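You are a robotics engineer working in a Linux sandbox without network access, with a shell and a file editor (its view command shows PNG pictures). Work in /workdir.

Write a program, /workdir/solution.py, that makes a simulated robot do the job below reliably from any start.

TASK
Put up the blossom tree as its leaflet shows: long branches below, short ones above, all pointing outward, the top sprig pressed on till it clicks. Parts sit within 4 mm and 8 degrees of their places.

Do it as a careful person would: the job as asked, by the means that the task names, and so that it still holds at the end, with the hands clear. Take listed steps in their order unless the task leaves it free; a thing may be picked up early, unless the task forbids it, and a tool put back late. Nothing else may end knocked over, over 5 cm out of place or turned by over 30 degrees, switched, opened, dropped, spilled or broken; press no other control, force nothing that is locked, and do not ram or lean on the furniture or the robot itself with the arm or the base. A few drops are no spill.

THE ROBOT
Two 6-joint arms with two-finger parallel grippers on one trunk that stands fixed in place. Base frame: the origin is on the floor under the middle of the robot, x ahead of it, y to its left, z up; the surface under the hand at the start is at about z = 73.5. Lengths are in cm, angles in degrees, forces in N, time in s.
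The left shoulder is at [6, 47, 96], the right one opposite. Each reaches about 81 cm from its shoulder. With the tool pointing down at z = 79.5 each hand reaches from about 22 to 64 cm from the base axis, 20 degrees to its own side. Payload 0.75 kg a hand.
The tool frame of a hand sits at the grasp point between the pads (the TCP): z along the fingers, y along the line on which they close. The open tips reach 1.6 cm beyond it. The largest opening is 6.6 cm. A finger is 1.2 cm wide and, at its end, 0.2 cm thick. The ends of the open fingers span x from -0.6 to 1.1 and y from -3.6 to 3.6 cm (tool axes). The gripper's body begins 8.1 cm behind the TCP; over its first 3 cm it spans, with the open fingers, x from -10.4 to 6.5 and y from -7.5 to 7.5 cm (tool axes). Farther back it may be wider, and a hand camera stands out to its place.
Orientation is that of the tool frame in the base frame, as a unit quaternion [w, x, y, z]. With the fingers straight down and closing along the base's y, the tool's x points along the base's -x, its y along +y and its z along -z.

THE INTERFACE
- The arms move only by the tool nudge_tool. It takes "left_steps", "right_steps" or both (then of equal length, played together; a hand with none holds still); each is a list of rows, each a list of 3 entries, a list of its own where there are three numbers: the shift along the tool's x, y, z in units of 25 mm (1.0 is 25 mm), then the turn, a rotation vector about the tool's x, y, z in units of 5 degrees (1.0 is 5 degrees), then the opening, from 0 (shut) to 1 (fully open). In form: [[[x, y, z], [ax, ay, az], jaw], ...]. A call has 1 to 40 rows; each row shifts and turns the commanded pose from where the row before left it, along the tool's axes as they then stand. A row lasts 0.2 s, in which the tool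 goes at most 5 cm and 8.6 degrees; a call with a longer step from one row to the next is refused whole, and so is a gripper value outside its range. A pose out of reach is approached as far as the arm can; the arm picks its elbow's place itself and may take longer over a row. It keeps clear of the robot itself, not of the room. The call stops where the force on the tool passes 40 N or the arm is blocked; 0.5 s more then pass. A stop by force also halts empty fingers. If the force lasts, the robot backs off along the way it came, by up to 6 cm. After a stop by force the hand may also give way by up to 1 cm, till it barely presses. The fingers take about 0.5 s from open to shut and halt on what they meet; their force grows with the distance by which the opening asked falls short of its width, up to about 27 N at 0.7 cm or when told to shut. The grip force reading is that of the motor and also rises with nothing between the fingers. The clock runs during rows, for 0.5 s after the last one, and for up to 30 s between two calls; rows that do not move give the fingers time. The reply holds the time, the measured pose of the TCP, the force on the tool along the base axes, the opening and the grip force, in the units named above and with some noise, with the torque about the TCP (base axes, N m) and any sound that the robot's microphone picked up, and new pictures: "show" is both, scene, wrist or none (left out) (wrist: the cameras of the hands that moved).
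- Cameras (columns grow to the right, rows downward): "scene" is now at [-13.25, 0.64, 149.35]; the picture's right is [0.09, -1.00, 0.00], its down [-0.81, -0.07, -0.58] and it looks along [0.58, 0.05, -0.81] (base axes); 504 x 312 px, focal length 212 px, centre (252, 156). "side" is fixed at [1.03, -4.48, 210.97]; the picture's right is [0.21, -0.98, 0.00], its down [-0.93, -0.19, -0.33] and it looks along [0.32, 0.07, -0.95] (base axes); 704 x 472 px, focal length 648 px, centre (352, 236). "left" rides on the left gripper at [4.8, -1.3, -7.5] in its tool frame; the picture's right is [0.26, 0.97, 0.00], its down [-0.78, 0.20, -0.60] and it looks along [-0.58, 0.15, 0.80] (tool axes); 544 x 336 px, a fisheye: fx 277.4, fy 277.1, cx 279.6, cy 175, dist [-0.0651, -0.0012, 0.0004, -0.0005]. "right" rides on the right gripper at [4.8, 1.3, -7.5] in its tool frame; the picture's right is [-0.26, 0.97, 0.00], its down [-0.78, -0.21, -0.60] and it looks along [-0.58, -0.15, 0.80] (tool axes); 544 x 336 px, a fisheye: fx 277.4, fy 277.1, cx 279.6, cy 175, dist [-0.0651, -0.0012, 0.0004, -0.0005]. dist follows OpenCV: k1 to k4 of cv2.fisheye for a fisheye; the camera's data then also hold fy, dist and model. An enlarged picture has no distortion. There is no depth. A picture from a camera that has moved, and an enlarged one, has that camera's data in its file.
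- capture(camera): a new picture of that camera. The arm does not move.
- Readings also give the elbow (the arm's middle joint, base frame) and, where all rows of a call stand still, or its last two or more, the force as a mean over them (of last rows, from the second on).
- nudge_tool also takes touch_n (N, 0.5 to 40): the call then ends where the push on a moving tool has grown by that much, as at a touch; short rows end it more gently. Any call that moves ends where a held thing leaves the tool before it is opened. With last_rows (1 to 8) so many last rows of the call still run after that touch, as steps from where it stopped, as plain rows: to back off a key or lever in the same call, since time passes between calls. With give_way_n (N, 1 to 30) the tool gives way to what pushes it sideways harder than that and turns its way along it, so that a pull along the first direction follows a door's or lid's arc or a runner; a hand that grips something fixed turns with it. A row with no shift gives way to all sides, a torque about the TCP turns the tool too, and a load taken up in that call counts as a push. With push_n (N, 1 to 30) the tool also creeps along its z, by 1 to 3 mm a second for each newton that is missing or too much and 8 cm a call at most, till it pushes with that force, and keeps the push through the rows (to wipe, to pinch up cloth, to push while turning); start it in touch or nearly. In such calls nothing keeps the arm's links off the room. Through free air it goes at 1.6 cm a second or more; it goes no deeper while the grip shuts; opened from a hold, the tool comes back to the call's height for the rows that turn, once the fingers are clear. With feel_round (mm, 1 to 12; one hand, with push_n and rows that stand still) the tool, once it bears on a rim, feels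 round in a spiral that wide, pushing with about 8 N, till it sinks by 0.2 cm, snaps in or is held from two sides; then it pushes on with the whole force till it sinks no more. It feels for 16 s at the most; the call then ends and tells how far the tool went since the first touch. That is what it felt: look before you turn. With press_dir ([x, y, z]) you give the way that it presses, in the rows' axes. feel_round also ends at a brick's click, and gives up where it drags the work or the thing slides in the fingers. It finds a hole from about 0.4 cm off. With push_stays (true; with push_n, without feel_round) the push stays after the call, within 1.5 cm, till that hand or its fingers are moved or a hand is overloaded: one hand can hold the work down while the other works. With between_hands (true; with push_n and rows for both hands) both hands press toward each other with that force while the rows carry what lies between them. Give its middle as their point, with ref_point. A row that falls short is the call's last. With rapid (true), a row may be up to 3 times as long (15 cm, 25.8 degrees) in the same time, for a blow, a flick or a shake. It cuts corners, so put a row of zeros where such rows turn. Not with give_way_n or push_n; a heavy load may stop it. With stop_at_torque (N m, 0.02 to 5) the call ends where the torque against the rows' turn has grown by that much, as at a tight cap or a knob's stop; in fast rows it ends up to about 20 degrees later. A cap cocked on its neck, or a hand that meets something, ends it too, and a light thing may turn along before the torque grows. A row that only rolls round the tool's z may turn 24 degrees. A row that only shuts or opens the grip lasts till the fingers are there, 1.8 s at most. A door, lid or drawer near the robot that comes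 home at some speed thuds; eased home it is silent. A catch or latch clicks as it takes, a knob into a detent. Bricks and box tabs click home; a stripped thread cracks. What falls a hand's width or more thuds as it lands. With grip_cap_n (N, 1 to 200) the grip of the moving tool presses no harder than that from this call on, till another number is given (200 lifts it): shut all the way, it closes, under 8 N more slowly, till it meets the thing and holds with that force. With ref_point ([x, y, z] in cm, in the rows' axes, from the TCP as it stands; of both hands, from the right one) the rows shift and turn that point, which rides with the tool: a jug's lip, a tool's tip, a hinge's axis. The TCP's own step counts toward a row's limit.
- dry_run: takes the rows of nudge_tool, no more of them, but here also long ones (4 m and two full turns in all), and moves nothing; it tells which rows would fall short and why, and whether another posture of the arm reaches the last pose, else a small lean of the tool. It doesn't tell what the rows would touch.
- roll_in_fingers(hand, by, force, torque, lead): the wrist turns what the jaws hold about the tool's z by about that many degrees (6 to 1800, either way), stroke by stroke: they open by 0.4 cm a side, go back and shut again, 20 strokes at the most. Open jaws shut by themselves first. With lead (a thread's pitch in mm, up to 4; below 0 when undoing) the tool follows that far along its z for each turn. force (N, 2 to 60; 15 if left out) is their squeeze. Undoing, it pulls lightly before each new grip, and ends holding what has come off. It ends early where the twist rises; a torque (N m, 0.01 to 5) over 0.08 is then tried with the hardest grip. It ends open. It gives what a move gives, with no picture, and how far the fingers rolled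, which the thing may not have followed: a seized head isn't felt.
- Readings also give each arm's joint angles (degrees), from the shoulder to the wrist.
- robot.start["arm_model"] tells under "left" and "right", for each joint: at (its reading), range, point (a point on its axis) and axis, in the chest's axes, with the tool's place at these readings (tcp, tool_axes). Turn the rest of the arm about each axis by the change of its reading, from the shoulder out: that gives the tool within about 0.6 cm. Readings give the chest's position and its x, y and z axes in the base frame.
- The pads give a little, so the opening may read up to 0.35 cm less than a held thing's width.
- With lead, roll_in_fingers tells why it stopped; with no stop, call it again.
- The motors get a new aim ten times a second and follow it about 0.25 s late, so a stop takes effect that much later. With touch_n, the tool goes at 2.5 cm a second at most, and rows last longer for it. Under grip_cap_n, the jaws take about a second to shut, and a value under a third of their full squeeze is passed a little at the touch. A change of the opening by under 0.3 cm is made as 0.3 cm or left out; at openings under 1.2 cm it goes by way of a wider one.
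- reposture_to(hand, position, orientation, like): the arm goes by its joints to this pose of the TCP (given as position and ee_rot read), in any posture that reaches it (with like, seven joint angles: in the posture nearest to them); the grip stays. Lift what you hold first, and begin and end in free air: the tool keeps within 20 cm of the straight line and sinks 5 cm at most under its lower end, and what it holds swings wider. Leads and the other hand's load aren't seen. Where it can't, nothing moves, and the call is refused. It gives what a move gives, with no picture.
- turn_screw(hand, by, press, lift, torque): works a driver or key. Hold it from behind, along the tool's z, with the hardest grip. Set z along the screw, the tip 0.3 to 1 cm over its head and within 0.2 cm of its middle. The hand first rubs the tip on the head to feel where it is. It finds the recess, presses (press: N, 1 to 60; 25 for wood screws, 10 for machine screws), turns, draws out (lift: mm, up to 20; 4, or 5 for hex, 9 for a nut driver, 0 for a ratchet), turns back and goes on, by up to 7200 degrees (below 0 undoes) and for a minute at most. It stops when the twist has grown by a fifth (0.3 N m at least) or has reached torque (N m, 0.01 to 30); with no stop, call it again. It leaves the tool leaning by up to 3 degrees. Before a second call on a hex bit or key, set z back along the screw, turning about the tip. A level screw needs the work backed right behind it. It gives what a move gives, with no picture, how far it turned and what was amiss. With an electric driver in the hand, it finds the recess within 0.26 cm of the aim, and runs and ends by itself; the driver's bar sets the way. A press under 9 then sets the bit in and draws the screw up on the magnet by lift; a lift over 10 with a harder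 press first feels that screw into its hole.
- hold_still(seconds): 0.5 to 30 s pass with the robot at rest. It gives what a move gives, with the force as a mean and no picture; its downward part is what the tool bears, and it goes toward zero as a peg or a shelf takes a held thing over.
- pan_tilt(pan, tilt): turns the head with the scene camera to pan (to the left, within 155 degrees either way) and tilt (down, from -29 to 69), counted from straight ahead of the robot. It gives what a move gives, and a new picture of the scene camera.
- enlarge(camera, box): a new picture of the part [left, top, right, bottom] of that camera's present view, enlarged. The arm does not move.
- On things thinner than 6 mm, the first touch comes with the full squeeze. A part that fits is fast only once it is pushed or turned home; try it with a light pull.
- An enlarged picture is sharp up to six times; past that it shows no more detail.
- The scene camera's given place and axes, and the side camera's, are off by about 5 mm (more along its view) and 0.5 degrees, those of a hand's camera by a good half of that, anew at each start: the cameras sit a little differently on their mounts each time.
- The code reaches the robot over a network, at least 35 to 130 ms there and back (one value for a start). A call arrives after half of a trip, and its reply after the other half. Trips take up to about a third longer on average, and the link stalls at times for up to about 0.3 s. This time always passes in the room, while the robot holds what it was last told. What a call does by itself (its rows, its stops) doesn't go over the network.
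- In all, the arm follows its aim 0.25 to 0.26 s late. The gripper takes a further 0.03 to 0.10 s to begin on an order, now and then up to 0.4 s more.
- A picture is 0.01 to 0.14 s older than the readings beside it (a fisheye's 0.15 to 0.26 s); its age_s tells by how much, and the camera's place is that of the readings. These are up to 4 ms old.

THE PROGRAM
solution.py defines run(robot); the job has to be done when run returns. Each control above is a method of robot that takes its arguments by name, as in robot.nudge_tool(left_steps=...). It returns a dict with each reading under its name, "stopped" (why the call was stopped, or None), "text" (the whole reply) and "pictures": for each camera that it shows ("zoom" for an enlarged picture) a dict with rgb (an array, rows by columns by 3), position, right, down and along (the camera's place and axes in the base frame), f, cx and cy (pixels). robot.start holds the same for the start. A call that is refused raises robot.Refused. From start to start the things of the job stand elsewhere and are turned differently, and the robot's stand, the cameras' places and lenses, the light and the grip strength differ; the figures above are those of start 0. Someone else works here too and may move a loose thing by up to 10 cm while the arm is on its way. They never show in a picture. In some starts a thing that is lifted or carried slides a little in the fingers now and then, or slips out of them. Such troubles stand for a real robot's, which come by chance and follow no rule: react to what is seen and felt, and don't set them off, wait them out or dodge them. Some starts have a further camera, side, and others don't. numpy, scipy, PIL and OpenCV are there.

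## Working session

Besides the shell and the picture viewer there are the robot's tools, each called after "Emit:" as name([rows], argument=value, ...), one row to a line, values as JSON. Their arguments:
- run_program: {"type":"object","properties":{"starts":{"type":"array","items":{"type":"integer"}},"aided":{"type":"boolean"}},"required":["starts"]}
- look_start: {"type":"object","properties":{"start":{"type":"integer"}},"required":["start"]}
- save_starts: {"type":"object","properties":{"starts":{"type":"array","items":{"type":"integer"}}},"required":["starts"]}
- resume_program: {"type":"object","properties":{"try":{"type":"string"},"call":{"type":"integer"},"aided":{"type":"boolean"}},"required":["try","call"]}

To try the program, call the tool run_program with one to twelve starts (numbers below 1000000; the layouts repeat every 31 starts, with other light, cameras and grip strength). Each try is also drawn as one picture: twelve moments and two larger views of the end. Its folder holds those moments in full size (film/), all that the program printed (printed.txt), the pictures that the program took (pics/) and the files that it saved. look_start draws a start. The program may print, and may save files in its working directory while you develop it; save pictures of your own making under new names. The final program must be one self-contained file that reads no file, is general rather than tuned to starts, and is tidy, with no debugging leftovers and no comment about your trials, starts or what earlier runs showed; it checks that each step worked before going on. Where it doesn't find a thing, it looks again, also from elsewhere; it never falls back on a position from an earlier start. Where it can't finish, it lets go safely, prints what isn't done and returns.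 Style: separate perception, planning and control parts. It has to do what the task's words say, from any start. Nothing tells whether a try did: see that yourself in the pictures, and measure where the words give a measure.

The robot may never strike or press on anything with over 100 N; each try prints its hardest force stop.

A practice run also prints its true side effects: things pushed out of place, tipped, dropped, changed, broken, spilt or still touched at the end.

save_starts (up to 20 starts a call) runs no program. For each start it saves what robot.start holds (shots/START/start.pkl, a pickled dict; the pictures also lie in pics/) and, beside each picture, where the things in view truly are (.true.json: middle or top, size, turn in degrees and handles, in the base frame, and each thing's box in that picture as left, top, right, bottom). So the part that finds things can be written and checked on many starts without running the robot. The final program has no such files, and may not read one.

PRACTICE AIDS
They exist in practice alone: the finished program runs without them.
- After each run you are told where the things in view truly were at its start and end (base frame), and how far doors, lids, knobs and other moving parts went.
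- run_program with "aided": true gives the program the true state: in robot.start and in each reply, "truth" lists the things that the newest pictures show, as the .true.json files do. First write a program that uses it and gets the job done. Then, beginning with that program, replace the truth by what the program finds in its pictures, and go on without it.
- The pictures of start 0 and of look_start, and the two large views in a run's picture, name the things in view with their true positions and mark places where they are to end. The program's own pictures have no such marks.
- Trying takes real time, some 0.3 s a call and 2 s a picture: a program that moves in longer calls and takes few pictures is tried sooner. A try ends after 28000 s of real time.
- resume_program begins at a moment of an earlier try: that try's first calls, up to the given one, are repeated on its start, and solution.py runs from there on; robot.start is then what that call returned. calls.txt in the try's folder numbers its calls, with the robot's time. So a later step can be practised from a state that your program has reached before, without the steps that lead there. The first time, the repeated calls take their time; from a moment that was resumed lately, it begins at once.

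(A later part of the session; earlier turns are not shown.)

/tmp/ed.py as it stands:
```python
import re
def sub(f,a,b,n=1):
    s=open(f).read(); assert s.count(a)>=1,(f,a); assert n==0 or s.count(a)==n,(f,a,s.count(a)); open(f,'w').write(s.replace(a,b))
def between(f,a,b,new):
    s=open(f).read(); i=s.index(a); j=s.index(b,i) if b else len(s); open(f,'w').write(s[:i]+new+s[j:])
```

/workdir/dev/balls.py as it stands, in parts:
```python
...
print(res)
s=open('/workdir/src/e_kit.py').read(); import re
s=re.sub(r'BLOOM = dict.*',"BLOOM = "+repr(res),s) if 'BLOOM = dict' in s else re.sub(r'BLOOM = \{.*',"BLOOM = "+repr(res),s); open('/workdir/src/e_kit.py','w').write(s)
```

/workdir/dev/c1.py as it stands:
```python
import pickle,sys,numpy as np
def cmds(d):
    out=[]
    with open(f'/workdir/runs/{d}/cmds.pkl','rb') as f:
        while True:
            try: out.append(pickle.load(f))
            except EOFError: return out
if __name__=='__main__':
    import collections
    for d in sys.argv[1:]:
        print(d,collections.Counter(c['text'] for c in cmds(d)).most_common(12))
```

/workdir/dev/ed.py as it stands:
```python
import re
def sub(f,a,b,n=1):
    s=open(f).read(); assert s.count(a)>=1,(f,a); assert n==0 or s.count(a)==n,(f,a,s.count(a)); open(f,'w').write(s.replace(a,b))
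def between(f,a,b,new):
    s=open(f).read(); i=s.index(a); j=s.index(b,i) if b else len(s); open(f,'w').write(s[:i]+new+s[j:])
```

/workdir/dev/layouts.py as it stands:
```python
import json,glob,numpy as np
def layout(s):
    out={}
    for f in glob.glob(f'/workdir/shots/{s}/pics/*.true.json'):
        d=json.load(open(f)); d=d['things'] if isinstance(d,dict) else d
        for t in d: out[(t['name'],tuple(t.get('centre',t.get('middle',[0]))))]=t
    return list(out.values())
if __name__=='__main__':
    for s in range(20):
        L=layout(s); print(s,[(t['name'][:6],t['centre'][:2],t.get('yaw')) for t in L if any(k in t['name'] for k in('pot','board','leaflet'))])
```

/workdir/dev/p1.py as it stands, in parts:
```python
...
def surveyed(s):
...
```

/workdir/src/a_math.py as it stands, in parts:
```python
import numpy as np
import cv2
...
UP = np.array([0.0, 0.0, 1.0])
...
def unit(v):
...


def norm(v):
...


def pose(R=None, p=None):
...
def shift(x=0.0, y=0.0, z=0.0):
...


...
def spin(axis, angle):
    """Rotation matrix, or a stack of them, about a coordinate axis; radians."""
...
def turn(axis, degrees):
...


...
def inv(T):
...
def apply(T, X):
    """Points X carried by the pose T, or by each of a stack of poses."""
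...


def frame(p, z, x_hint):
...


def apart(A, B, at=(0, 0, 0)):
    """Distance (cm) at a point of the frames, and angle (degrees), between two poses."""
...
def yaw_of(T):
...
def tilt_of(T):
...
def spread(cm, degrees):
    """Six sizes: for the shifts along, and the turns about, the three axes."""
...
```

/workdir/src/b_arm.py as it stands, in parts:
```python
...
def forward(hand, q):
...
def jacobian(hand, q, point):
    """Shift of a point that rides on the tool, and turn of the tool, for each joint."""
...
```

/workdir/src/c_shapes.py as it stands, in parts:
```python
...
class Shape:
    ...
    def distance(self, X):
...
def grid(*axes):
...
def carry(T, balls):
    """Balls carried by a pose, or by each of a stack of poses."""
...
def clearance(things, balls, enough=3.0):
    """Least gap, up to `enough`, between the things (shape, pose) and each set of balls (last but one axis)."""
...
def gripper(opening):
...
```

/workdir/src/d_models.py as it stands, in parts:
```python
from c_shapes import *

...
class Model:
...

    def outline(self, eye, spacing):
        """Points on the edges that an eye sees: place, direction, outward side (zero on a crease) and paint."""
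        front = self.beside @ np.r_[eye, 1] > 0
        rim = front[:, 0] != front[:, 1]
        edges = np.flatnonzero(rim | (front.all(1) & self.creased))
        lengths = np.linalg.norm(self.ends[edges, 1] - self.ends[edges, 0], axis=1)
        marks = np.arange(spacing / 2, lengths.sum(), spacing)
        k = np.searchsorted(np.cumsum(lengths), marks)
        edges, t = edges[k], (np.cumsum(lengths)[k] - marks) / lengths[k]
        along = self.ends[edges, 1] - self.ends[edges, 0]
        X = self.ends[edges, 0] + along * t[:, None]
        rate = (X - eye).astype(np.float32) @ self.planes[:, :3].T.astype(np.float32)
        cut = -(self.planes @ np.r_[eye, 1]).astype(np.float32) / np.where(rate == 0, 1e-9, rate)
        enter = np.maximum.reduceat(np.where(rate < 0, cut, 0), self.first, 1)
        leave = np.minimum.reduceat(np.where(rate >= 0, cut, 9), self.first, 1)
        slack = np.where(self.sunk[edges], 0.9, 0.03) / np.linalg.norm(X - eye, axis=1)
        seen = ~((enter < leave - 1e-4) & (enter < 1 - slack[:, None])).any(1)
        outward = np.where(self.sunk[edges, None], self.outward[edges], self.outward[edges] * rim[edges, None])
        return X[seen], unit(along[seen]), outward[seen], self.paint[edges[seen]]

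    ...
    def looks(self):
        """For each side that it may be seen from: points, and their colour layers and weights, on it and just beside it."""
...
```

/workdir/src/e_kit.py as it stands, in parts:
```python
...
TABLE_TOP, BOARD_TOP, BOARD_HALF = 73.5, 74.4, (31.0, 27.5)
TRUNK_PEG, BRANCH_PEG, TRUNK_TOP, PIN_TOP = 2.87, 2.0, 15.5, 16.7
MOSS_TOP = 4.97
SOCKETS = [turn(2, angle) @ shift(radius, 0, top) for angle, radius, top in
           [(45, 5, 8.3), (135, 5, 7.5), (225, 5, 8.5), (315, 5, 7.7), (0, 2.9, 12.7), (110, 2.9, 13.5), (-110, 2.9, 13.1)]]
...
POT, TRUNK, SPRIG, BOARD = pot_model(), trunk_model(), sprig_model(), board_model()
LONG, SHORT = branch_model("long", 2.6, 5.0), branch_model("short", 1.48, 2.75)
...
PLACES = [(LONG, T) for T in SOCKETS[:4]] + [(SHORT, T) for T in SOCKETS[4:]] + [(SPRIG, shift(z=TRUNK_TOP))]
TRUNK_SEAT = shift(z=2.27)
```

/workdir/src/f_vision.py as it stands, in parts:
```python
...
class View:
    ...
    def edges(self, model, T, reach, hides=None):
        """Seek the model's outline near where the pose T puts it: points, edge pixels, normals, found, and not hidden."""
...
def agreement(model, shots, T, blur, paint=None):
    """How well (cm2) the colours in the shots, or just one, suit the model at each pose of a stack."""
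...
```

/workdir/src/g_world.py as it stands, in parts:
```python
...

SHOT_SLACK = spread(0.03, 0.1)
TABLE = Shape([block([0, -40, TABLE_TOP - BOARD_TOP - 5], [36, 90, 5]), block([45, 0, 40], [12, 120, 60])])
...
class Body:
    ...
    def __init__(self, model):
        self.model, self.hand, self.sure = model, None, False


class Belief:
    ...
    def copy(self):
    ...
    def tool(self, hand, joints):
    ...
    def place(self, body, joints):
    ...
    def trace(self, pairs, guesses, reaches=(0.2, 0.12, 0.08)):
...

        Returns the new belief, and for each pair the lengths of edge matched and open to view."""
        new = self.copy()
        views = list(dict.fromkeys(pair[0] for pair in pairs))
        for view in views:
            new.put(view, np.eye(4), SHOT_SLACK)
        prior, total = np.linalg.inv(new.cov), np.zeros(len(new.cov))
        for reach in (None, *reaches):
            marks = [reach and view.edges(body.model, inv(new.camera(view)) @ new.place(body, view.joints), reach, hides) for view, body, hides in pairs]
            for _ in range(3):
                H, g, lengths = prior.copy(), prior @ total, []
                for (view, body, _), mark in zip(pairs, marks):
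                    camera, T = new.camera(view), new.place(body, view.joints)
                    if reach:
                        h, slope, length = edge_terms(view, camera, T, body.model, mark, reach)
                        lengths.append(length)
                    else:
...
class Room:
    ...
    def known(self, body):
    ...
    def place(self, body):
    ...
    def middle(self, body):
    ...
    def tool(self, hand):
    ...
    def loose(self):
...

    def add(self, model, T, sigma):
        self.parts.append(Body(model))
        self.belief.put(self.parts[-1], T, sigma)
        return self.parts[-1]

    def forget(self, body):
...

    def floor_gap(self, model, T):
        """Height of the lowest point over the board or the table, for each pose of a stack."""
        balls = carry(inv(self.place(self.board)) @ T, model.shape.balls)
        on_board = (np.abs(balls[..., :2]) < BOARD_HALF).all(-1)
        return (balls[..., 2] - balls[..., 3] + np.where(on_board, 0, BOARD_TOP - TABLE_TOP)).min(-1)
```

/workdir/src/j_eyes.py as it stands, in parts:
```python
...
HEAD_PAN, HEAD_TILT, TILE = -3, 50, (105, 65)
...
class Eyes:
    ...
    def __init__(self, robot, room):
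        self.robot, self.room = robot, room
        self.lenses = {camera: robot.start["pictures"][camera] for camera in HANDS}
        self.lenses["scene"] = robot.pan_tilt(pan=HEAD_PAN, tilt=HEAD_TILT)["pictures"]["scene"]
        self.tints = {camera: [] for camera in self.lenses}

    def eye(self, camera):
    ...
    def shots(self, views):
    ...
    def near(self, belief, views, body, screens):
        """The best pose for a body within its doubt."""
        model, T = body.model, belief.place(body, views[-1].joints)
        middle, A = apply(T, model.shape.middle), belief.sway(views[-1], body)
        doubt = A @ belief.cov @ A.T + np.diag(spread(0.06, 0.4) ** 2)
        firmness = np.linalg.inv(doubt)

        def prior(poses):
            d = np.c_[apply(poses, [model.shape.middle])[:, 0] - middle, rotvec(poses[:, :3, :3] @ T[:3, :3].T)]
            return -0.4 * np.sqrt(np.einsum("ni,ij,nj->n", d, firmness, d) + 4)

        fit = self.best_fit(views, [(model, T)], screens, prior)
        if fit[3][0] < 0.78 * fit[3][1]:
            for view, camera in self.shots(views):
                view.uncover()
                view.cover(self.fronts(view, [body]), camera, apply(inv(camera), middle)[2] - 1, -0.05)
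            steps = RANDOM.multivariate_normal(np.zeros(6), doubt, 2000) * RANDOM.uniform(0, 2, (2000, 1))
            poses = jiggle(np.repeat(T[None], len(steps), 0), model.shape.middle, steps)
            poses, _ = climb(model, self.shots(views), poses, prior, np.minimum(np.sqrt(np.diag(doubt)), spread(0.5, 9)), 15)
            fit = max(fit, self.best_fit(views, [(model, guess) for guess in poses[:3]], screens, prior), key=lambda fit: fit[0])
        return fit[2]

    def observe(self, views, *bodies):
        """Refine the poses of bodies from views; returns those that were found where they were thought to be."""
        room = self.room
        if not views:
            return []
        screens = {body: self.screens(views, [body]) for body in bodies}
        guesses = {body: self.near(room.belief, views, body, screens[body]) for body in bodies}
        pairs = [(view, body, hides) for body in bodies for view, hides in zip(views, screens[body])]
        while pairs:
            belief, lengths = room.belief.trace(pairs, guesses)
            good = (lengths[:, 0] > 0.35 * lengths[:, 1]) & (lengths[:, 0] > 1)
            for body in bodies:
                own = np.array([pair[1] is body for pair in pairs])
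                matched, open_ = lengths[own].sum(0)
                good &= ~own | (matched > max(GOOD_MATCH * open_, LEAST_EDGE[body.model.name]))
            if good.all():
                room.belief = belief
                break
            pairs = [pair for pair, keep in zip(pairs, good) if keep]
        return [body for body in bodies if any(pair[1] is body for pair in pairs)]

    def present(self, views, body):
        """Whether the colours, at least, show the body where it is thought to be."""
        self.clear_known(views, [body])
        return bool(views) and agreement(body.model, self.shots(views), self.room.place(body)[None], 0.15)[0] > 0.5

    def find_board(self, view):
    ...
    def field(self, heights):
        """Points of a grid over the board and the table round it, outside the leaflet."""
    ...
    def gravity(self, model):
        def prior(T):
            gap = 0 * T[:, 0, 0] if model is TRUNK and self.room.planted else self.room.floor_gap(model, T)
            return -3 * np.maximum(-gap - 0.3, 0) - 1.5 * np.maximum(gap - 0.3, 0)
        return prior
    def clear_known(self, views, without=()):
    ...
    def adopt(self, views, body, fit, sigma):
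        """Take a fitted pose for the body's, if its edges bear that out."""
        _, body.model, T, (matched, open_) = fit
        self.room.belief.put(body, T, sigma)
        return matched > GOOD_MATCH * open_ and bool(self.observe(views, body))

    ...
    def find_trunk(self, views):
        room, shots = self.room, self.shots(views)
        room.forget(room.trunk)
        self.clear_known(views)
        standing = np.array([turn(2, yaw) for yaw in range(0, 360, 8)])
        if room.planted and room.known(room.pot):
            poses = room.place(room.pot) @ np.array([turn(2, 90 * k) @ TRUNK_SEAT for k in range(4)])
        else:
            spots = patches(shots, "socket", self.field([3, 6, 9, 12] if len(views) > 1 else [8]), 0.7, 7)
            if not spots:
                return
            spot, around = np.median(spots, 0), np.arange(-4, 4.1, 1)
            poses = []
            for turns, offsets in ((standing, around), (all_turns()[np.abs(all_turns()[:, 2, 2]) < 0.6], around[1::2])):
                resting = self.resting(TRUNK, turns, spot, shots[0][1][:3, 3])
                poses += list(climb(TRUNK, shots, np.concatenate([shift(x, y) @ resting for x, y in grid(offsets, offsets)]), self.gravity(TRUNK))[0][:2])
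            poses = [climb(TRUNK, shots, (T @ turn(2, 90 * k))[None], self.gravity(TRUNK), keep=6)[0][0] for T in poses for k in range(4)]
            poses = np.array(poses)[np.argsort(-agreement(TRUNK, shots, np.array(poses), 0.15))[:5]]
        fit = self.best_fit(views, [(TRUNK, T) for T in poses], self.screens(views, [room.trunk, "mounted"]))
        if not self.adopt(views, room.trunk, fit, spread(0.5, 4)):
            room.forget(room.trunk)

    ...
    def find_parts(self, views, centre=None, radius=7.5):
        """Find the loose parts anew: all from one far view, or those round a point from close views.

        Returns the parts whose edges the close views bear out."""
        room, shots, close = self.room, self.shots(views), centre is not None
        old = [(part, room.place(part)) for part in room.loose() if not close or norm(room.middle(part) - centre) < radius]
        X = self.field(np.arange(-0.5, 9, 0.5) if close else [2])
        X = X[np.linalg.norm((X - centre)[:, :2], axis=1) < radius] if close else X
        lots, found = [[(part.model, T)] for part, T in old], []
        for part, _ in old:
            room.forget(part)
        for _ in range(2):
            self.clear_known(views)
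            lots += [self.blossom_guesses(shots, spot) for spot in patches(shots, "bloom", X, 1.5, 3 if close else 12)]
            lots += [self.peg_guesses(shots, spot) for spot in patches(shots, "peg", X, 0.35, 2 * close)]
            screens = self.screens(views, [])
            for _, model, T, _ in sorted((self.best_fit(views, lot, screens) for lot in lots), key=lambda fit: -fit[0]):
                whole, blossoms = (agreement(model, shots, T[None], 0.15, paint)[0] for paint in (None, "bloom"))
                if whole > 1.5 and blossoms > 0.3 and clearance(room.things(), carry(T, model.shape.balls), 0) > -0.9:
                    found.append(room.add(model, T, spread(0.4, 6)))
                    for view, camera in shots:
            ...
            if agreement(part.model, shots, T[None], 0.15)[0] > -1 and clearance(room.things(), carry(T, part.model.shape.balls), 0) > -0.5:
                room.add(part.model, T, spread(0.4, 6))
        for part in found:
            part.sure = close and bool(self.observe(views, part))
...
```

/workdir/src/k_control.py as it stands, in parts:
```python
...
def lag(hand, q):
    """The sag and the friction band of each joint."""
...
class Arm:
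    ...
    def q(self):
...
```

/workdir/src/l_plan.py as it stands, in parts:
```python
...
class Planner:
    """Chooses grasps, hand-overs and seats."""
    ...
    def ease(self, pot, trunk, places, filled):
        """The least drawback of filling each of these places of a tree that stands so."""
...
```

View /tmp/a.png

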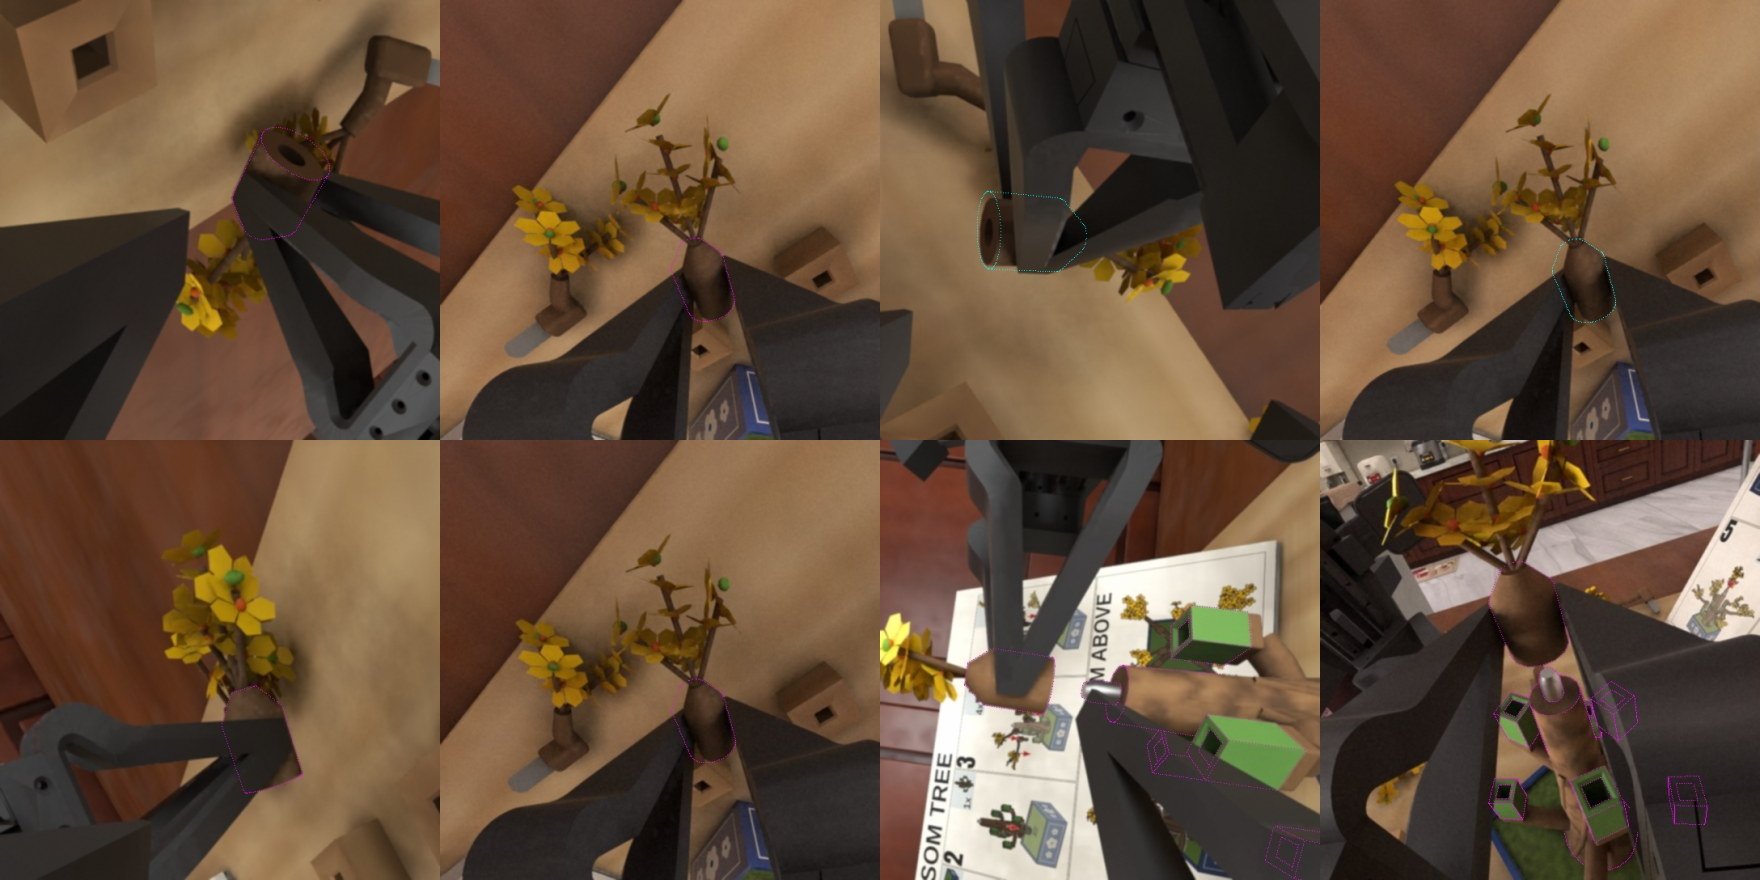

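```bash
cd /workdir; cat > dev/c5.py <<'E'
from c1 import *
from k_control import *
np.set_printoptions(precision=2,suppress=True,linewidth=200)
A=[];b=[];big=[]
for d in ('012_start18','012_start11','012_start6','014_start18','013_start18'):
  for c in cmds(d):
    h=c['hand']; q=c['read']; sag,band=lag(h,q); e=c['aims'][-1]-q-sag
    if abs(q[4])<.5 or q[2]<1 or (d,c['call'])==('012_start11',165): continue
    J=jacobian(h,q,forward(h,q)[:3,3]); J[:3]/=100
    M=-np.linalg.inv(J.T)[:3]*e; A.append(M); b.append(c['force']); big.append(norm(c['force'])>9)
A=np.array(A); b=np.array(b); big=np.array(big)
for m in (big,~big):
    K=np.linalg.lstsq(A[m].reshape(-1,6),b[m].ravel(),rcond=None)[0]; print(m.sum(),K,np.std(A[m]@K-b[m],0),np.std(b[m],0))
E
dev/py dev/c5.py; for d in 0; do dev/py dev/p1.py $d 13 19 16 4; done
```

```text
33 [  13.11   99.74   62.15  -70.47 -125.05   64.33] [3.89 3.38 2.54] [7.1  6.13 9.25]
366 [ 33.05  69.2   58.63 -19.74 -76.2    0.34] [1.73 1.43 1.28] [2.79 2.3  2.28]
start 13 [77, 68]
  trunk tilt 0 pick r0 0.2 ahead 0.5 put None 0.5 lean 60  0.7s
  long tilt 55 pick l3 1.0 ahead 3.4 put 3 2.2 lean 76  4.0s
  long tilt 41 pick l3 0.9 ahead 2.8 put 1 1.6 lean 62  0.4s
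  long tilt 28 pick l0 0.2 ahead 4.5 > r3 at [41.  2. 87.] put 2 0.3 lean 57  0.3s
  long tilt 78 pick l2 1.9 ahead 10.9 > r0 at [34. -4. 83.] > l1 at [41.  6. 97.] > r2 at [ 41. -12.  93.] put 0 0.5 lean 30  0.4s
  short tilt 127 pick r2 0.5 ahead 8.1 > l1 at [39.  5. 94.] > r2 at [39. -0. 91.] put 4 0.3 lean 50  1.7s
  short tilt 2 pick r2 0.8 ahead 1.5 put 6 0.3 lean 50  0.2s
  no pick short ['1']
  sprig tilt 93 pick l0 1.7 ahead 2.4 put 7 2.1 lean 75  0.7s
start 19 [85, 67]
  trunk tilt 99 pick r1 0.6 ahead inf put None inf lean 135  0.3s
  long tilt 57 pick l2 0.4 ahead 5.2 > r1 at [41.  4. 88.] put 1 1.5 lean 75  0.5s
  long tilt 58 pick r3 2.2 ahead 7.8 > l1 at [ 38. -10.  91.] > r0 at [ 45. -11.  89.] put 2 0.7 lean 15  0.5s
  long tilt 5 pick l3 0.7 ahead 10.9 > r0 at [40. -1. 89.] > l1 at [37. 15. 93.] > r2 at [43. -8. 87.] put 3 0.5 lean 30  0.4s
  long tilt 2 pick l3 1.0 ahead inf put 0 inf lean 57  0.1s
  short tilt 87 pick r2 2.1 ahead 1.5 put 4 0.3 lean 50  0.3s
  short tilt 127 pick r1 0.3 ahead 8.3 > l0 at [42.  4. 91.] > r2 at [43. -3. 91.] put 5 0.3 lean 50  0.4s
  short tilt 121 pick r2 0.6 ahead 8.5 > l1 at [45.  6. 92.] > r2 at [47. -7. 88.] put 6 0.3 lean 57  0.3s
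  no pick sprig ['92']
start 16 [83, 64]
  trunk tilt 0 pick r0 0.2 ahead 0.7 put None 0.7 lean 60  0.3s
  long tilt 2 pick r3 1.1 ahead 2.7 put 1 1.5 lean 55  0.5s
  long tilt 53 pick l0 0.4 ahead 4.5 > r3 at [37. -9. 94.] put 3 0.3 lean 85  0.4s
  long tilt 7 pick l0 1.5 ahead 4.9 > r3 at [43. -4. 86.] put 2 0.5 lean 105  0.3s
  none long
  short tilt 135 pick l1 0.3 ahead 4.5 > r2 at [45. -3. 88.] put 4 0.3 lean 38  0.5s
  short tilt 127 pick l1 0.4 ahead 4.5 > r2 at [ 38. -15.  89.] put 5 0.3 lean 38  0.4s
  short tilt 127 pick l1 0.5 ahead 4.3 > r0 at [40. 10. 91.] put 6 0.5 lean 15  0.2s
  sprig tilt 104 pick r0 0.5 ahead 1.8 put 7 1.5 lean 60  0.5s
start 4 [95, 53]
  trunk tilt 0 pick r0 0.2 ahead 0.2 put None 0.2 lean 45  0.5s
  long tilt 58 pick r2 1.1 ahead 1.6 put 3 0.9 lean 31  0.5s
  long tilt 1 pick r2 2.3 ahead 1.3 put 1 0.6 lean 49  0.4s
  long tilt 2 pick l3 0.7 ahead 10.2 > r0 at [ 44. -15.  88.] > l1 at [47. -1. 89.] > r0 at [ 46. -13.  96.] put 0 0.4 lean 15  0.5s
  no pick long ['1']
  short tilt 44 pick r0 1.3 ahead 0.6 put 5 0.2 lean 30  0.4s
  short tilt 125 pick r0 1.8 ahead 1.2 put 6 0.8 lean 105  0.2s
  no pick short ['121']
  sprig tilt 92 pick r0 1.0 ahead 1.1 put 7 0.8 lean 75  0.7s
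```

```bash
cd /workdir; cat > dev/p3.py <<'E'
from p1 import *
# which seats can be served, over pot distances and yaws
R=surveyed(19); P=Planner(R); pot0=R.place(R.pot); print(pot0[:3,3],yaw_of(pot0))
for s in (19,13,16):
  R=surveyed(s); P=Planner(R); pot0=R.place(R.pot)
  for k in range(4):
    tr=pot0@turn(2,90*k)@TRUNK_SEAT
    print(s,k,'first',P.ease(pot0,tr,range(4),[]),'last',P.ease(pot0,tr,range(4),range(4)),'short first',P.ease(pot0,tr,range(4,7),range(4)),'last',P.ease(pot0,tr,range(4,8),range(7)))
E
dev/py dev/p3.py; dev/py dev/layouts.py | cut -c1-200 | head -24
```

```text
[ 64.45 -14.46  74.43] -14.568099730844885
19 0 first [9.   1.2  0.68 1.17] last [9.   1.2  0.68 1.17] short first [1.47 1.42 1.82] last [9.   2.18 1.82 1.19]
19 1 first [1.16 0.96 1.16 9.  ] last [1.16 0.96 1.16 9.  ] short first [1.48 2.65 1.42] last [9.   2.65 1.62 1.35]
19 2 first [0.46 1.36 9.   1.16] last [0.46 1.36 9.   1.16] short first [9.   1.46 1.31] last [9.   2.67 9.   1.03]
19 3 first [1.16 9.   1.16 0.66] last [1.16 9.   1.16 0.66] short first [2.14 0.96 1.5 ] last [9.   9.   2.12 1.34]
13 0 first [3.34 1.19 0.76 1.32] last [9.   1.19 0.76 1.42] short first [1.77 1.46 1.82] last [9.   2.19 1.82 1.15]
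13 1 first [1.18 1.   1.31 3.4 ] last [1.18 1.   1.41 9.  ] short first [1.48 2.79 1.43] last [9.   2.79 1.63 1.53]
13 2 first [0.53 1.42 3.33 1.18] last [0.53 1.42 9.   1.18] short first [9.   1.46 1.57] last [9.   2.68 9.   0.98]
13 3 first [1.31 3.42 1.18 0.71] last [1.41 9.   1.18 0.71] short first [1.81 0.97 1.52] last [9.   9.   2.66 9.  ]
16 0 first [9.   1.14 0.64 1.06] last [9.   1.14 0.64 1.06] short first [1.4  1.39 1.13] last [3.37 2.21 1.13 1.12]
16 1 first [1.13 0.92 1.06 9.  ] last [1.13 0.92 1.06 9.  ] short first [1.43 1.54 1.37] last [9.   2.26 1.6  1.05]
16 2 first [0.42 1.06 9.   1.13] last [0.42 1.06 9.   1.13] short first [1.43 1.44 0.73] last [1.88 2.55 1.45 0.96]
16 3 first [1.06 9.   1.13 0.62] last [1.06 9.   1.13 0.62] short first [1.66 0.93 1.39] last [9.   2.2  1.82 0.66]
0 [('blue g', [54.2, 0.1], 177.0), ('blosso', [62.1, 3.5], -89.0)]
1 [('blue g', [54.0, -4.1], -107.0), ('blosso', [61.1, -1.7], -92.0)]
2 [('blue g', [53.9, 2.0], -90.0), ('blosso', [59.9, 2.0], -90.0)]
3 [('blue g', [47.0, 2.4], -12.0), ('blosso', [57.1, 3.1], -92.0)]
4 [('blue g', [56.6, -32.9], -120.0)]
5 [('blue g', [54.2, -8.7], -89.0), ('blosso', [60.2, -8.6], -89.0)]
6 [('blue g', [48.7, -1.5], -92.0), ('blosso', [54.7, -1.7], -92.0), ('blosso', [74.6, -2.3], -92.0)]
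7 [('blue g', [49.3, 2.2], -176.0), ('blosso', [56.3, -3.8], -93.0)]
8 [('blue g', [48.8, 1.6], 136.0), ('blosso', [57.7, 1.9], -88.0)]
9 [('blue g', [51.6, 4.8], 95.0), ('blosso', [55.3, -0.4], -87.0), ('blosso', [75.2, 0.6], -87.0)]
10 [('blue g', [54.8, 5.0], -98.0), ('blosso', [55.7, -0.7], -90.0)]
11 [('blue g', [54.2, -9.9], -90.0), ('blosso', [60.2, -9.9], -90.0)]
12 [('blue g', [48.5, 0.8], 91.0), ('blosso', [56.2, -5.7], -90.0), ('blosso', [76.1, -5.5], -90.0)]
13 [('blue g', [60.2, -7.2], -3.0), ('blosso', [59.9, -1.5], -88.0)]
14 [('blue g', [50.6, 6.5], 75.0), ('blosso', [56.0, 3.2], -92.0)]
15 [('blue g', [53.8, -0.9], -90.0), ('blosso', [59.8, -1.0], -90.0)]
16 [('blue g', [61.3, -14.6], -23.0), ('blosso', [60.9, -4.1], -92.0)]
17 [('blue g', [53.7, -4.5], -105.0), ('blosso', [59.9, -1.7], -88.0)]
18 [('blue g', [49.7, -7.2], 30.0), ('blosso', [55.0, -4.9], -89.0)]
19 [('blue g', [63.9, -15.2], 75.0), ('blosso', [62.4, -7.7], -88.0)]
```

```bash
cd /workdir; cat > dev/p3.py <<'E'
from p1 import *
for s in (19,13,16):
  R=surveyed(s); P=Planner(R); p=R.place(R.pot); d=unit((SHOULDER['right']-p[:3,3])*[1,1,0])
  for a,far in ((0,4.2),(-30,4.2),(0,8)):
   for yaw in (0,20,-20)[:1 if a else 3]:
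    pot0=pose(p=spin(2,np.radians(a))@d*far)@p@turn(2,yaw); tr=pot0@TRUNK_SEAT
    print(s,a,far,yaw,'first',P.ease(pot0,tr,range(4),[]),'last',P.ease(pot0,tr,range(4),range(4)),'short first',P.ease(pot0,tr,range(4,7),range(4)),'last',P.ease(pot0,tr,range(4,8),range(7)))
E
dev/py dev/p3.py
```

```text
19 0 4.2 0 first [9.   1.08 0.62 1.06] last [9.   1.08 0.62 1.06] short first [1.39 1.36 1.04] last [2.75 1.62 1.04 1.07]
19 0 4.2 20 first [2.28 1.01 0.62 1.13] last [9.   1.01 0.62 1.13] short first [0.87 1.36 1.46] last [3.18 1.81 1.68 1.04]
19 0 4.2 -20 first [3.08 1.17 0.63 1.  ] last [9.   1.17 0.63 1.  ] short first [1.38 0.93 1.03] last [2.74 1.61 1.03 1.42]
19 -30 4.2 0 first [9.   1.1  0.63 1.07] last [9.   1.1  0.63 1.07] short first [1.4  1.37 1.09] last [2.92 1.86 1.09 1.09]
19 0 8 0 first [2.75 1.01 0.58 0.99] last [4.38 1.01 0.58 0.99] short first [0.84 0.47 0.99] last [1.28 0.48 0.99 1.04]
19 0 8 20 first [1.33 0.74 0.59 1.02] last [1.94 0.74 0.59 1.02] short first [0.72 1.33 1.01] last [0.76 1.49 1.01 0.98]
19 0 8 -20 first [1.34 1.09 0.59 0.65] last [2.53 1.09 0.59 0.65] short first [0.88 0.41 0.8 ] last [2.08 0.42 0.8  1.09]
13 0 4.2 0 first [2.51 1.09 0.63 1.09] last [2.78 1.09 0.63 1.09] short first [1.41 1.38 1.32] last [3.1  1.85 1.32 1.08]
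13 0 4.2 20 first [1.88 1.02 0.64 1.18] last [1.95 1.02 0.64 1.18] short first [0.88 1.38 1.46] last [9.   1.83 1.68 1.05]
13 0 4.2 -20 first [9.   1.18 0.64 1.03] last [9.   1.18 0.64 1.03] short first [1.4  0.96 1.05] last [2.93 1.91 1.05 1.24]
13 -30 4.2 0 first [1.91 1.1  0.64 1.09] last [2.04 1.1  0.64 1.09] short first [1.42 1.39 1.73] last [3.81 1.87 1.73 1.09]
13 0 8 0 first [2.25 1.02 0.6  1.01] last [2.38 1.02 0.6  1.01] short first [0.85 0.96 1.01] last [1.45 1.44 1.01 1.05]
13 0 8 20 first [1.34 0.75 0.6  1.1 ] last [1.8  0.75 0.6  1.1 ] short first [0.83 1.34 1.04] last [1.28 1.51 1.04 1.01]
13 0 8 -20 first [1.51 1.1  0.61 0.89] last [9.   1.1  0.61 0.89] short first [0.89 0.44 1.  ] last [2.18 0.44 1.   1.1 ]
16 0 4.2 0 first [2.54 1.07 0.59 0.98] last [9.   1.07 0.59 0.98] short first [0.87 0.45 0.99] last [2.4  0.45 0.99 1.07]
16 0 4.2 20 first [1.74 1.   0.59 1.01] last [2.83 1.   0.59 1.01] short first [0.84 1.34 1.01] last [1.39 1.51 1.01 1.03]
16 0 4.2 -20 first [1.29 1.16 0.61 0.64] last [1.65 1.16 0.61 0.64] short first [1.36 0.41 0.99] last [2.08 0.42 0.99 1.34]
16 -30 4.2 0 first [3.02 1.09 0.6  0.99] last [9.   1.09 0.6  0.99] short first [0.89 0.48 1.  ] last [2.7  0.48 1.   1.09]
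16 0 8 0 first [1.32 1.   0.57 0.64] last [1.65 1.   0.57 0.64] short first [0.4  0.39 0.32] last [0.44 0.4  0.32 0.97]
16 0 8 20 first [1.33 0.74 0.56 0.97] last [1.58 0.74 0.56 0.97] short first [0.39 0.43 0.33] last [0.43 0.43 0.33 0.95]
16 0 8 -20 first [1.14 1.09 0.58 0.59] last [1.14 1.09 0.58 0.59] short first [0.41 0.37 0.32] last [0.45 0.38 0.32 1.09]
```

```bash
cd /workdir; cp -r src /tmp/src_before_job; cat > /tmp/e.py <<'E'
from ed import *
# models
sub('src/d_models.py','from c_shapes import *','from copy import copy\nfrom c_shapes import *')
sub('src/d_models.py','''    def outline(self, eye, spacing):''','''    def squeezed(self, direction, ratio):
        """The model as it looks when a grip has narrowed it."""
        S, twin = np.eye(3) - (1 - ratio) * np.outer(direction, direction), copy(self)
        twin.ends, twin.beside, twin.planes = self.ends @ S, self.beside @ pose(np.linalg.inv(S)), self.planes @ pose(np.linalg.inv(S))
        twin.looks = (self.looks[0] @ S.astype(np.float32), *self.looks[1:])
        return twin

    def outline(self, eye, spacing):''')
sub('src/e_kit.py','MOSS_TOP = 4.97','MOSS_TOP, CAP_WIDTH = 4.97, 2.1')
sub('src/e_kit.py','TRUNK_SEAT = shift(z=2.27)','TRUNK_SEATS = [turn(2, 90 * k) @ shift(z=2.27) for k in range(4)]')
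# world
f='src/g_world.py'
sub(f,'''        self.model, self.hand, self.sure = model, None, False
''','''        self.model = self.form = model
        self.hand, self.grasp, self.sure, self.failures = None, None, False, 0
''')
sub(f,"view.edges(body.model, inv","view.edges(body.form, inv")
sub(f,'''    def add(self, model, T, sigma):''','''    def due(self):
        """The kind of part that the leaflet asks for next; None once the tree stands."""
        return next((model for index, (model, _) in enumerate(PLACES) if index not in self.mounted), None) if self.planted else TRUNK

    def missing(self):
        """The kinds of which fewer have been made out than the tree needs."""
        wanted = [model for index, (model, _) in enumerate(PLACES) if index not in self.mounted]
        lacking = [model for model in (LONG, SHORT, SPRIG) if sum(part.sure and part.model is model for part in self.parts) < wanted.count(model)]
        return [body.model for body in (self.pot, self.trunk) if not self.known(body)] + lacking

    def sits(self, body, host, seat):
        """Whether a thing has been let go and rests in that seat."""
        T = inv(self.place(host)) @ self.place(body)
        far, angle = apart(T, seat)
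        return body.hand is None and far < SEATED[0] and (tilt_of(T) if body.model is SPRIG else angle) < SEATED[1]

    def book(self):
        """Count the things as done that are known to sit in their places."""
        if self.known(self.pot) and self.known(self.trunk):
            self.planted = self.planted or any(self.sits(self.trunk, self.pot, seat) for seat in TRUNK_SEATS)
            for index, (model, seat) in enumerate(PLACES):
                for part in self.loose():
                    if self.planted and part.sure and part.model is model and self.sits(part, self.trunk, seat):
                        self.mounted[index] = inv(self.place(self.trunk)) @ self.place(part)
                        self.forget(part)

    def add(self, model, T, sigma):''')
sub(f,'SHOT_SLACK = spread(0.03, 0.1)','SHOT_SLACK, SEATED = spread(0.03, 0.1), (0.3, 6.0)')
between(f,'    def floor_gap','','''    def floor_gap(self, model, T):
        """Height of the lowest point over the pot, the board or the table, for each pose of a stack."""
        balls = carry(inv(self.place(self.board)) @ T, model.shape.balls)
        floor = np.where((np.abs(balls[..., :2]) < BOARD_HALF).all(-1), 0, TABLE_TOP - BOARD_TOP)
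        if model is not POT and self.known(self.pot):
            floor[(np.abs(apply(inv(self.place(self.pot)) @ T, model.shape.balls[:, :3])[..., :2]) < 5).all(-1)] = MOSS_TOP
        return (balls[..., 2] - balls[..., 3] - floor).min(-1)
''')
# eyes
f='src/j_eyes.py'
sub(f,'''        self.lenses["scene"] = robot.pan_tilt(pan=HEAD_PAN, tilt=HEAD_TILT)["pictures"]["scene"]
        self.tints = {camera: [] for camera in self.lenses}
''','''        self.tints = {camera: [] for camera in (*HANDS, "scene")}

    def turn_head(self, pan=0.0, tilt=0.0):
        self.lenses["scene"] = self.robot.pan_tilt(pan=HEAD_PAN + pan, tilt=HEAD_TILT + tilt)["pictures"]["scene"]
''')
sub(f,'model, T = body.model, belief.place(body, views[-1].joints)','model, T = body.form, belief.place(body, views[-1].joints)')
sub(f,'''        screens = {body: self.screens(views, [body]) for body in bodies}
''','''        for body in bodies:
            squashed = body.model is SPRIG and body.hand and room.openings[body.hand] < CAP_WIDTH - 0.2
            body.form = SPRIG.squeezed(room.belief.value[body][1, :3], (room.openings[body.hand] + 0.12) / CAP_WIDTH) if squashed else body.model
        screens = {body: self.screens(views, [body]) for body in bodies}
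''')
sub(f,'''    def present(self, views, body):
        """Whether the colours, at least, show the body where it is thought to be."""
        self.clear_known(views, [body])
        return bool(views) and agreement(body.model, self.shots(views), self.room.place(body)[None], 0.15)[0] > 0.5
''','''    def presence(self, views, body):
        """How much of the body (cm2) the colours show where it is thought to be, less what they show to be otherwise."""
        self.clear_known(views, [body])
        return agreement(body.model, self.shots(views), self.room.place(body)[None], 0.15)[0] if views else 0.0
''')
sub(f,"return -3 * np.maximum(-gap - 0.3, 0) - 1.5 * np.maximum(gap - 0.3, 0)","return -3 * np.maximum(-gap - 0.3, 0) - 1.5 * np.clip(gap - 0.3, 0, 3)")
sub(f,"_, body.model, T, (matched, open_) = fit","_, _, T, (matched, open_) = fit")
sub(f,"poses = room.place(room.pot) @ np.array([turn(2, 90 * k) @ TRUNK_SEAT for k in range(4)])","poses = room.place(room.pot) @ np.array(TRUNK_SEATS)")
sub(f,'''"""Find the loose parts anew: all from one far view, or those round a point from close views.''','''"""Find loose parts anew: the unsure and unknown ones from one far view, or all round a point from close views.''')
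sub(f,'''        old = [(part, room.place(part)) for part in room.loose() if not close or norm(room.middle(part) - centre) < radius]
        X = self.field(np.arange(-0.5, 9, 0.5) if close else [2])
        X = X[np.linalg.norm((X - centre)[:, :2], axis=1) < radius] if close else X
''','''        old = [(part, room.place(part)) for part in room.loose() if (norm(room.middle(part) - centre) < radius if close else not part.sure)]
        X = centre + grid(*[np.arange(-radius, radius, 0.5)] * 3) if close else self.field([2])
        X = X[(np.linalg.norm((X - centre)[:, :2], axis=1) < radius) & (X[:, 2] > TABLE_TOP)] if close else X
''')
sub(f,'''                room.add(part.model, T, spread(0.4, 6))
        for part''','''                room.add(part.model, T, spread(0.4, 6)).failures = part.failures
        for part''')
E
dev/py /tmp/e.py
cat > src/i_grasps.py <<'E'
from h_motion import *

PLAY, BACK = 1.3, 4.5
ROUND, SQUARE, ACROSS = range(0, 180, 15), (0, 90), (0,)


def padded(opening):
    """Balls that fill a hand, with a margin that grows from the fingertips to its body."""
    balls = gripper(opening).balls.copy()
    balls[:, 3] += np.clip(-0.07 * balls[:, 2], 0, 0.5)
    return balls


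class Grasp(NamedTuple):
    """A way to hold a thing; a rough one, by the blossoms, only serves to lay it down elsewhere."""
    tool: np.ndarray
    width: float
    point: np.ndarray
    site: int = 0
    cost: float = 0.0
    rough: bool = False


def own_gap(model, grasp):
    """How far a part stays from the hand that comes up to it and shuts, where it is not to be touched."""
    part = carry(inv(grasp.tool), model.shape.balls)
    coming = np.concatenate([part + [0, 0, back, 0] for back in (0, 1.5, 3)])
    gap = (gripper(grasp.width + PLAY).distance(coming[:, :3]) - coming[:, 3]).min()
    return gap if grasp.rough or gap < 0 else min(gap, (gripper(grasp.width + 0.5).distance(part[:, :3]) - part[:, 3]).min() + 0.25)


class Grasps:
    """All the ways to hold one kind of part: as a list, and each of their fields as an array."""

    def __init__(self, model, sites, crowns):
        sites = [(*site, False) for site in sites]
        sites += [(point, axis, width, (30, 60, 90), (1.3, 0.6), 9.0, True) for point in crowns for axis in CROWN_AXES for width in (3.3, 5.3)]
        self.each = []
        for site, (point, axis, width, azimuths, depths, drawback, rough) in enumerate(sites):
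            for azimuth, lean, depth in grid(azimuths, range(0, 360, 30 if rough else 15), depths):
                G = frame(point, axis, [1, 0.01, 0.01]) @ turn(2, azimuth) @ turn(1, lean) @ shift(z=depth - 1.6)
                grasp = Grasp(G, width, np.array(point, float), site, drawback + 0.8 * (depths[0] - depth), rough)
                gap = own_gap(model, grasp)
                if gap > 0.1:
                    self.each += [grasp._replace(tool=tool, cost=grasp.cost + 2 * max(0.45 - gap, 0)) for tool in (G, G @ turn(2, 180))]
        self.tool, self.width, self.point, self.site, self.cost, self.rough = (np.array(column) for column in zip(*self.each))
        self.firm = (~self.rough).sum()

    def beside(self, G, width, wanted):
        """Drawback of each wanted firm grasp while another hand holds the part with G; infinite where the hands would meet."""
        cost, other = np.full(self.firm, np.inf), [(gripper(width + 0.6 * PLAY), G)]
        wanted = np.flatnonzero(wanted & (self.tool[:self.firm, :3, 2] @ G[:3, 2] < 0.6))
        for own in np.unique(self.width[wanted]):
            rows = wanted[self.width[wanted] == own]
            gap = clearance(other, carry(self.tool[rows], padded(own + PLAY)), 1.0)
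            cost[rows] = np.where(gap > 0.3, 2.5 * (1 - gap) ** 2, np.inf)
        return cost

    @cached_property
    def pairs(self):
        """The same for every two firm grasps."""
        cost = np.array([self.beside(grasp.tool, grasp.width, self.site[:self.firm] > grasp.site) for grasp in self.each[:self.firm]], np.float32)
        return np.minimum(cost, cost.T)


CROWN_AXES = [[0, 0, 1], [0, 0, -1], [0, 1, 0], [0.8, 0.6, 0]]


@lru_cache(maxsize=None)
def grasps_for(model):
    """Each site has a point, an axis, a width, the azimuths of the closing line, depths for the fingertips and a drawback."""
    peg = ([0, 0, -1.3], UP, 0.8, SQUARE, (0.6,), 0.3)
    knob = ([0, 0, 1.3], UP, 1.4, ACROSS, (0.8, 0.4), 0.0)
    sites = {"long": [knob, peg, ([1.7, 0, 1.73], [1, 0, 0.09], 1.04, ROUND, (0.6,), 0.7), ([3.0, 0, 1.94], [1, 0, 0.33], 0.97, ROUND, (0.55,), 1.2)],
             "short": [knob, peg, ([1.65, 0, 1.9], [1, 0, 0.45], 1.0, ROUND, (0.6, 0.35), 0.9)],
             "sprig": [([0, 0, 1.2], UP, CAP_WIDTH, ROUND, (0.9, 0.55), 0.0)],
             "trunk": [([0, 0, 14.6], UP, 2.15, ROUND, (0.9,), 0.0), ([0, 0, 1.3], UP, 1.6, SQUARE, (0.9,), 1.0)]
             + [(apply(T, [0, 0, -1]), UP, 1.46, (45, 135), (0.8,), 1.5) for T in SOCKETS[:4]]}
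    crowns = {"long": [[7.0, 0.1, 4.0]], "short": [[4.1, 0.1, 4.1]], "sprig": [[0, 0, 5.3]], "trunk": []}
    return Grasps(model, sites[model.name], crowns[model.name])


def rim_grasps():
    """The ways to pinch the pot's rim, with the inner fingertip just on the moss."""
    points = [(turn(2, yaw) @ shift(along, 5.62, MOSS_TOP - 0.1)) for yaw in range(0, 360, 90) for along in (-3, 0, 3)]
    return [Grasp(T @ shift(z=0.6 * abs(np.sin(np.radians(lean)))) @ turn(1, 180 + lean) @ turn(2, flip) @ shift(z=-1.6), 0.45, T[:3, 3])
            for T in points for lean in range(-60, 61, 15) for flip in (0, 180)]
E
sed -i 's/^import numpy as np$/from typing import NamedTuple\nimport numpy as np/' src/a_math.py
cat > /tmp/t.py <<'E'
from i_grasps import *
import time
for m in (LONG,SHORT,SPRIG,TRUNK):
    t=time.time(); g=grasps_for(m); t1=time.time(); p=g.pairs; print(m.name,np.bincount(g.site),g.firm,len(g.each),round(t1-t,1),round(time.time()-t1,1),np.isfinite(p).mean())
E
dev/py /tmp/t.py
```

```text
long [ 76  72 236 294   0  16   0  56   0  30   0  12] 678 792 0.2 3.8 0.13640674898408472
short [ 76  74 440   0 112   8 112   0  30  22 106] 590 980 0.1 1.5 0.1060499856363114
sprig [906  48 144  48 144   2  94  86  92] 906 1564 0.1 0.0 0.0
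trunk [288  52  34  46  40  36] 496 496 0.1 0.8 0.47709905046826223
```

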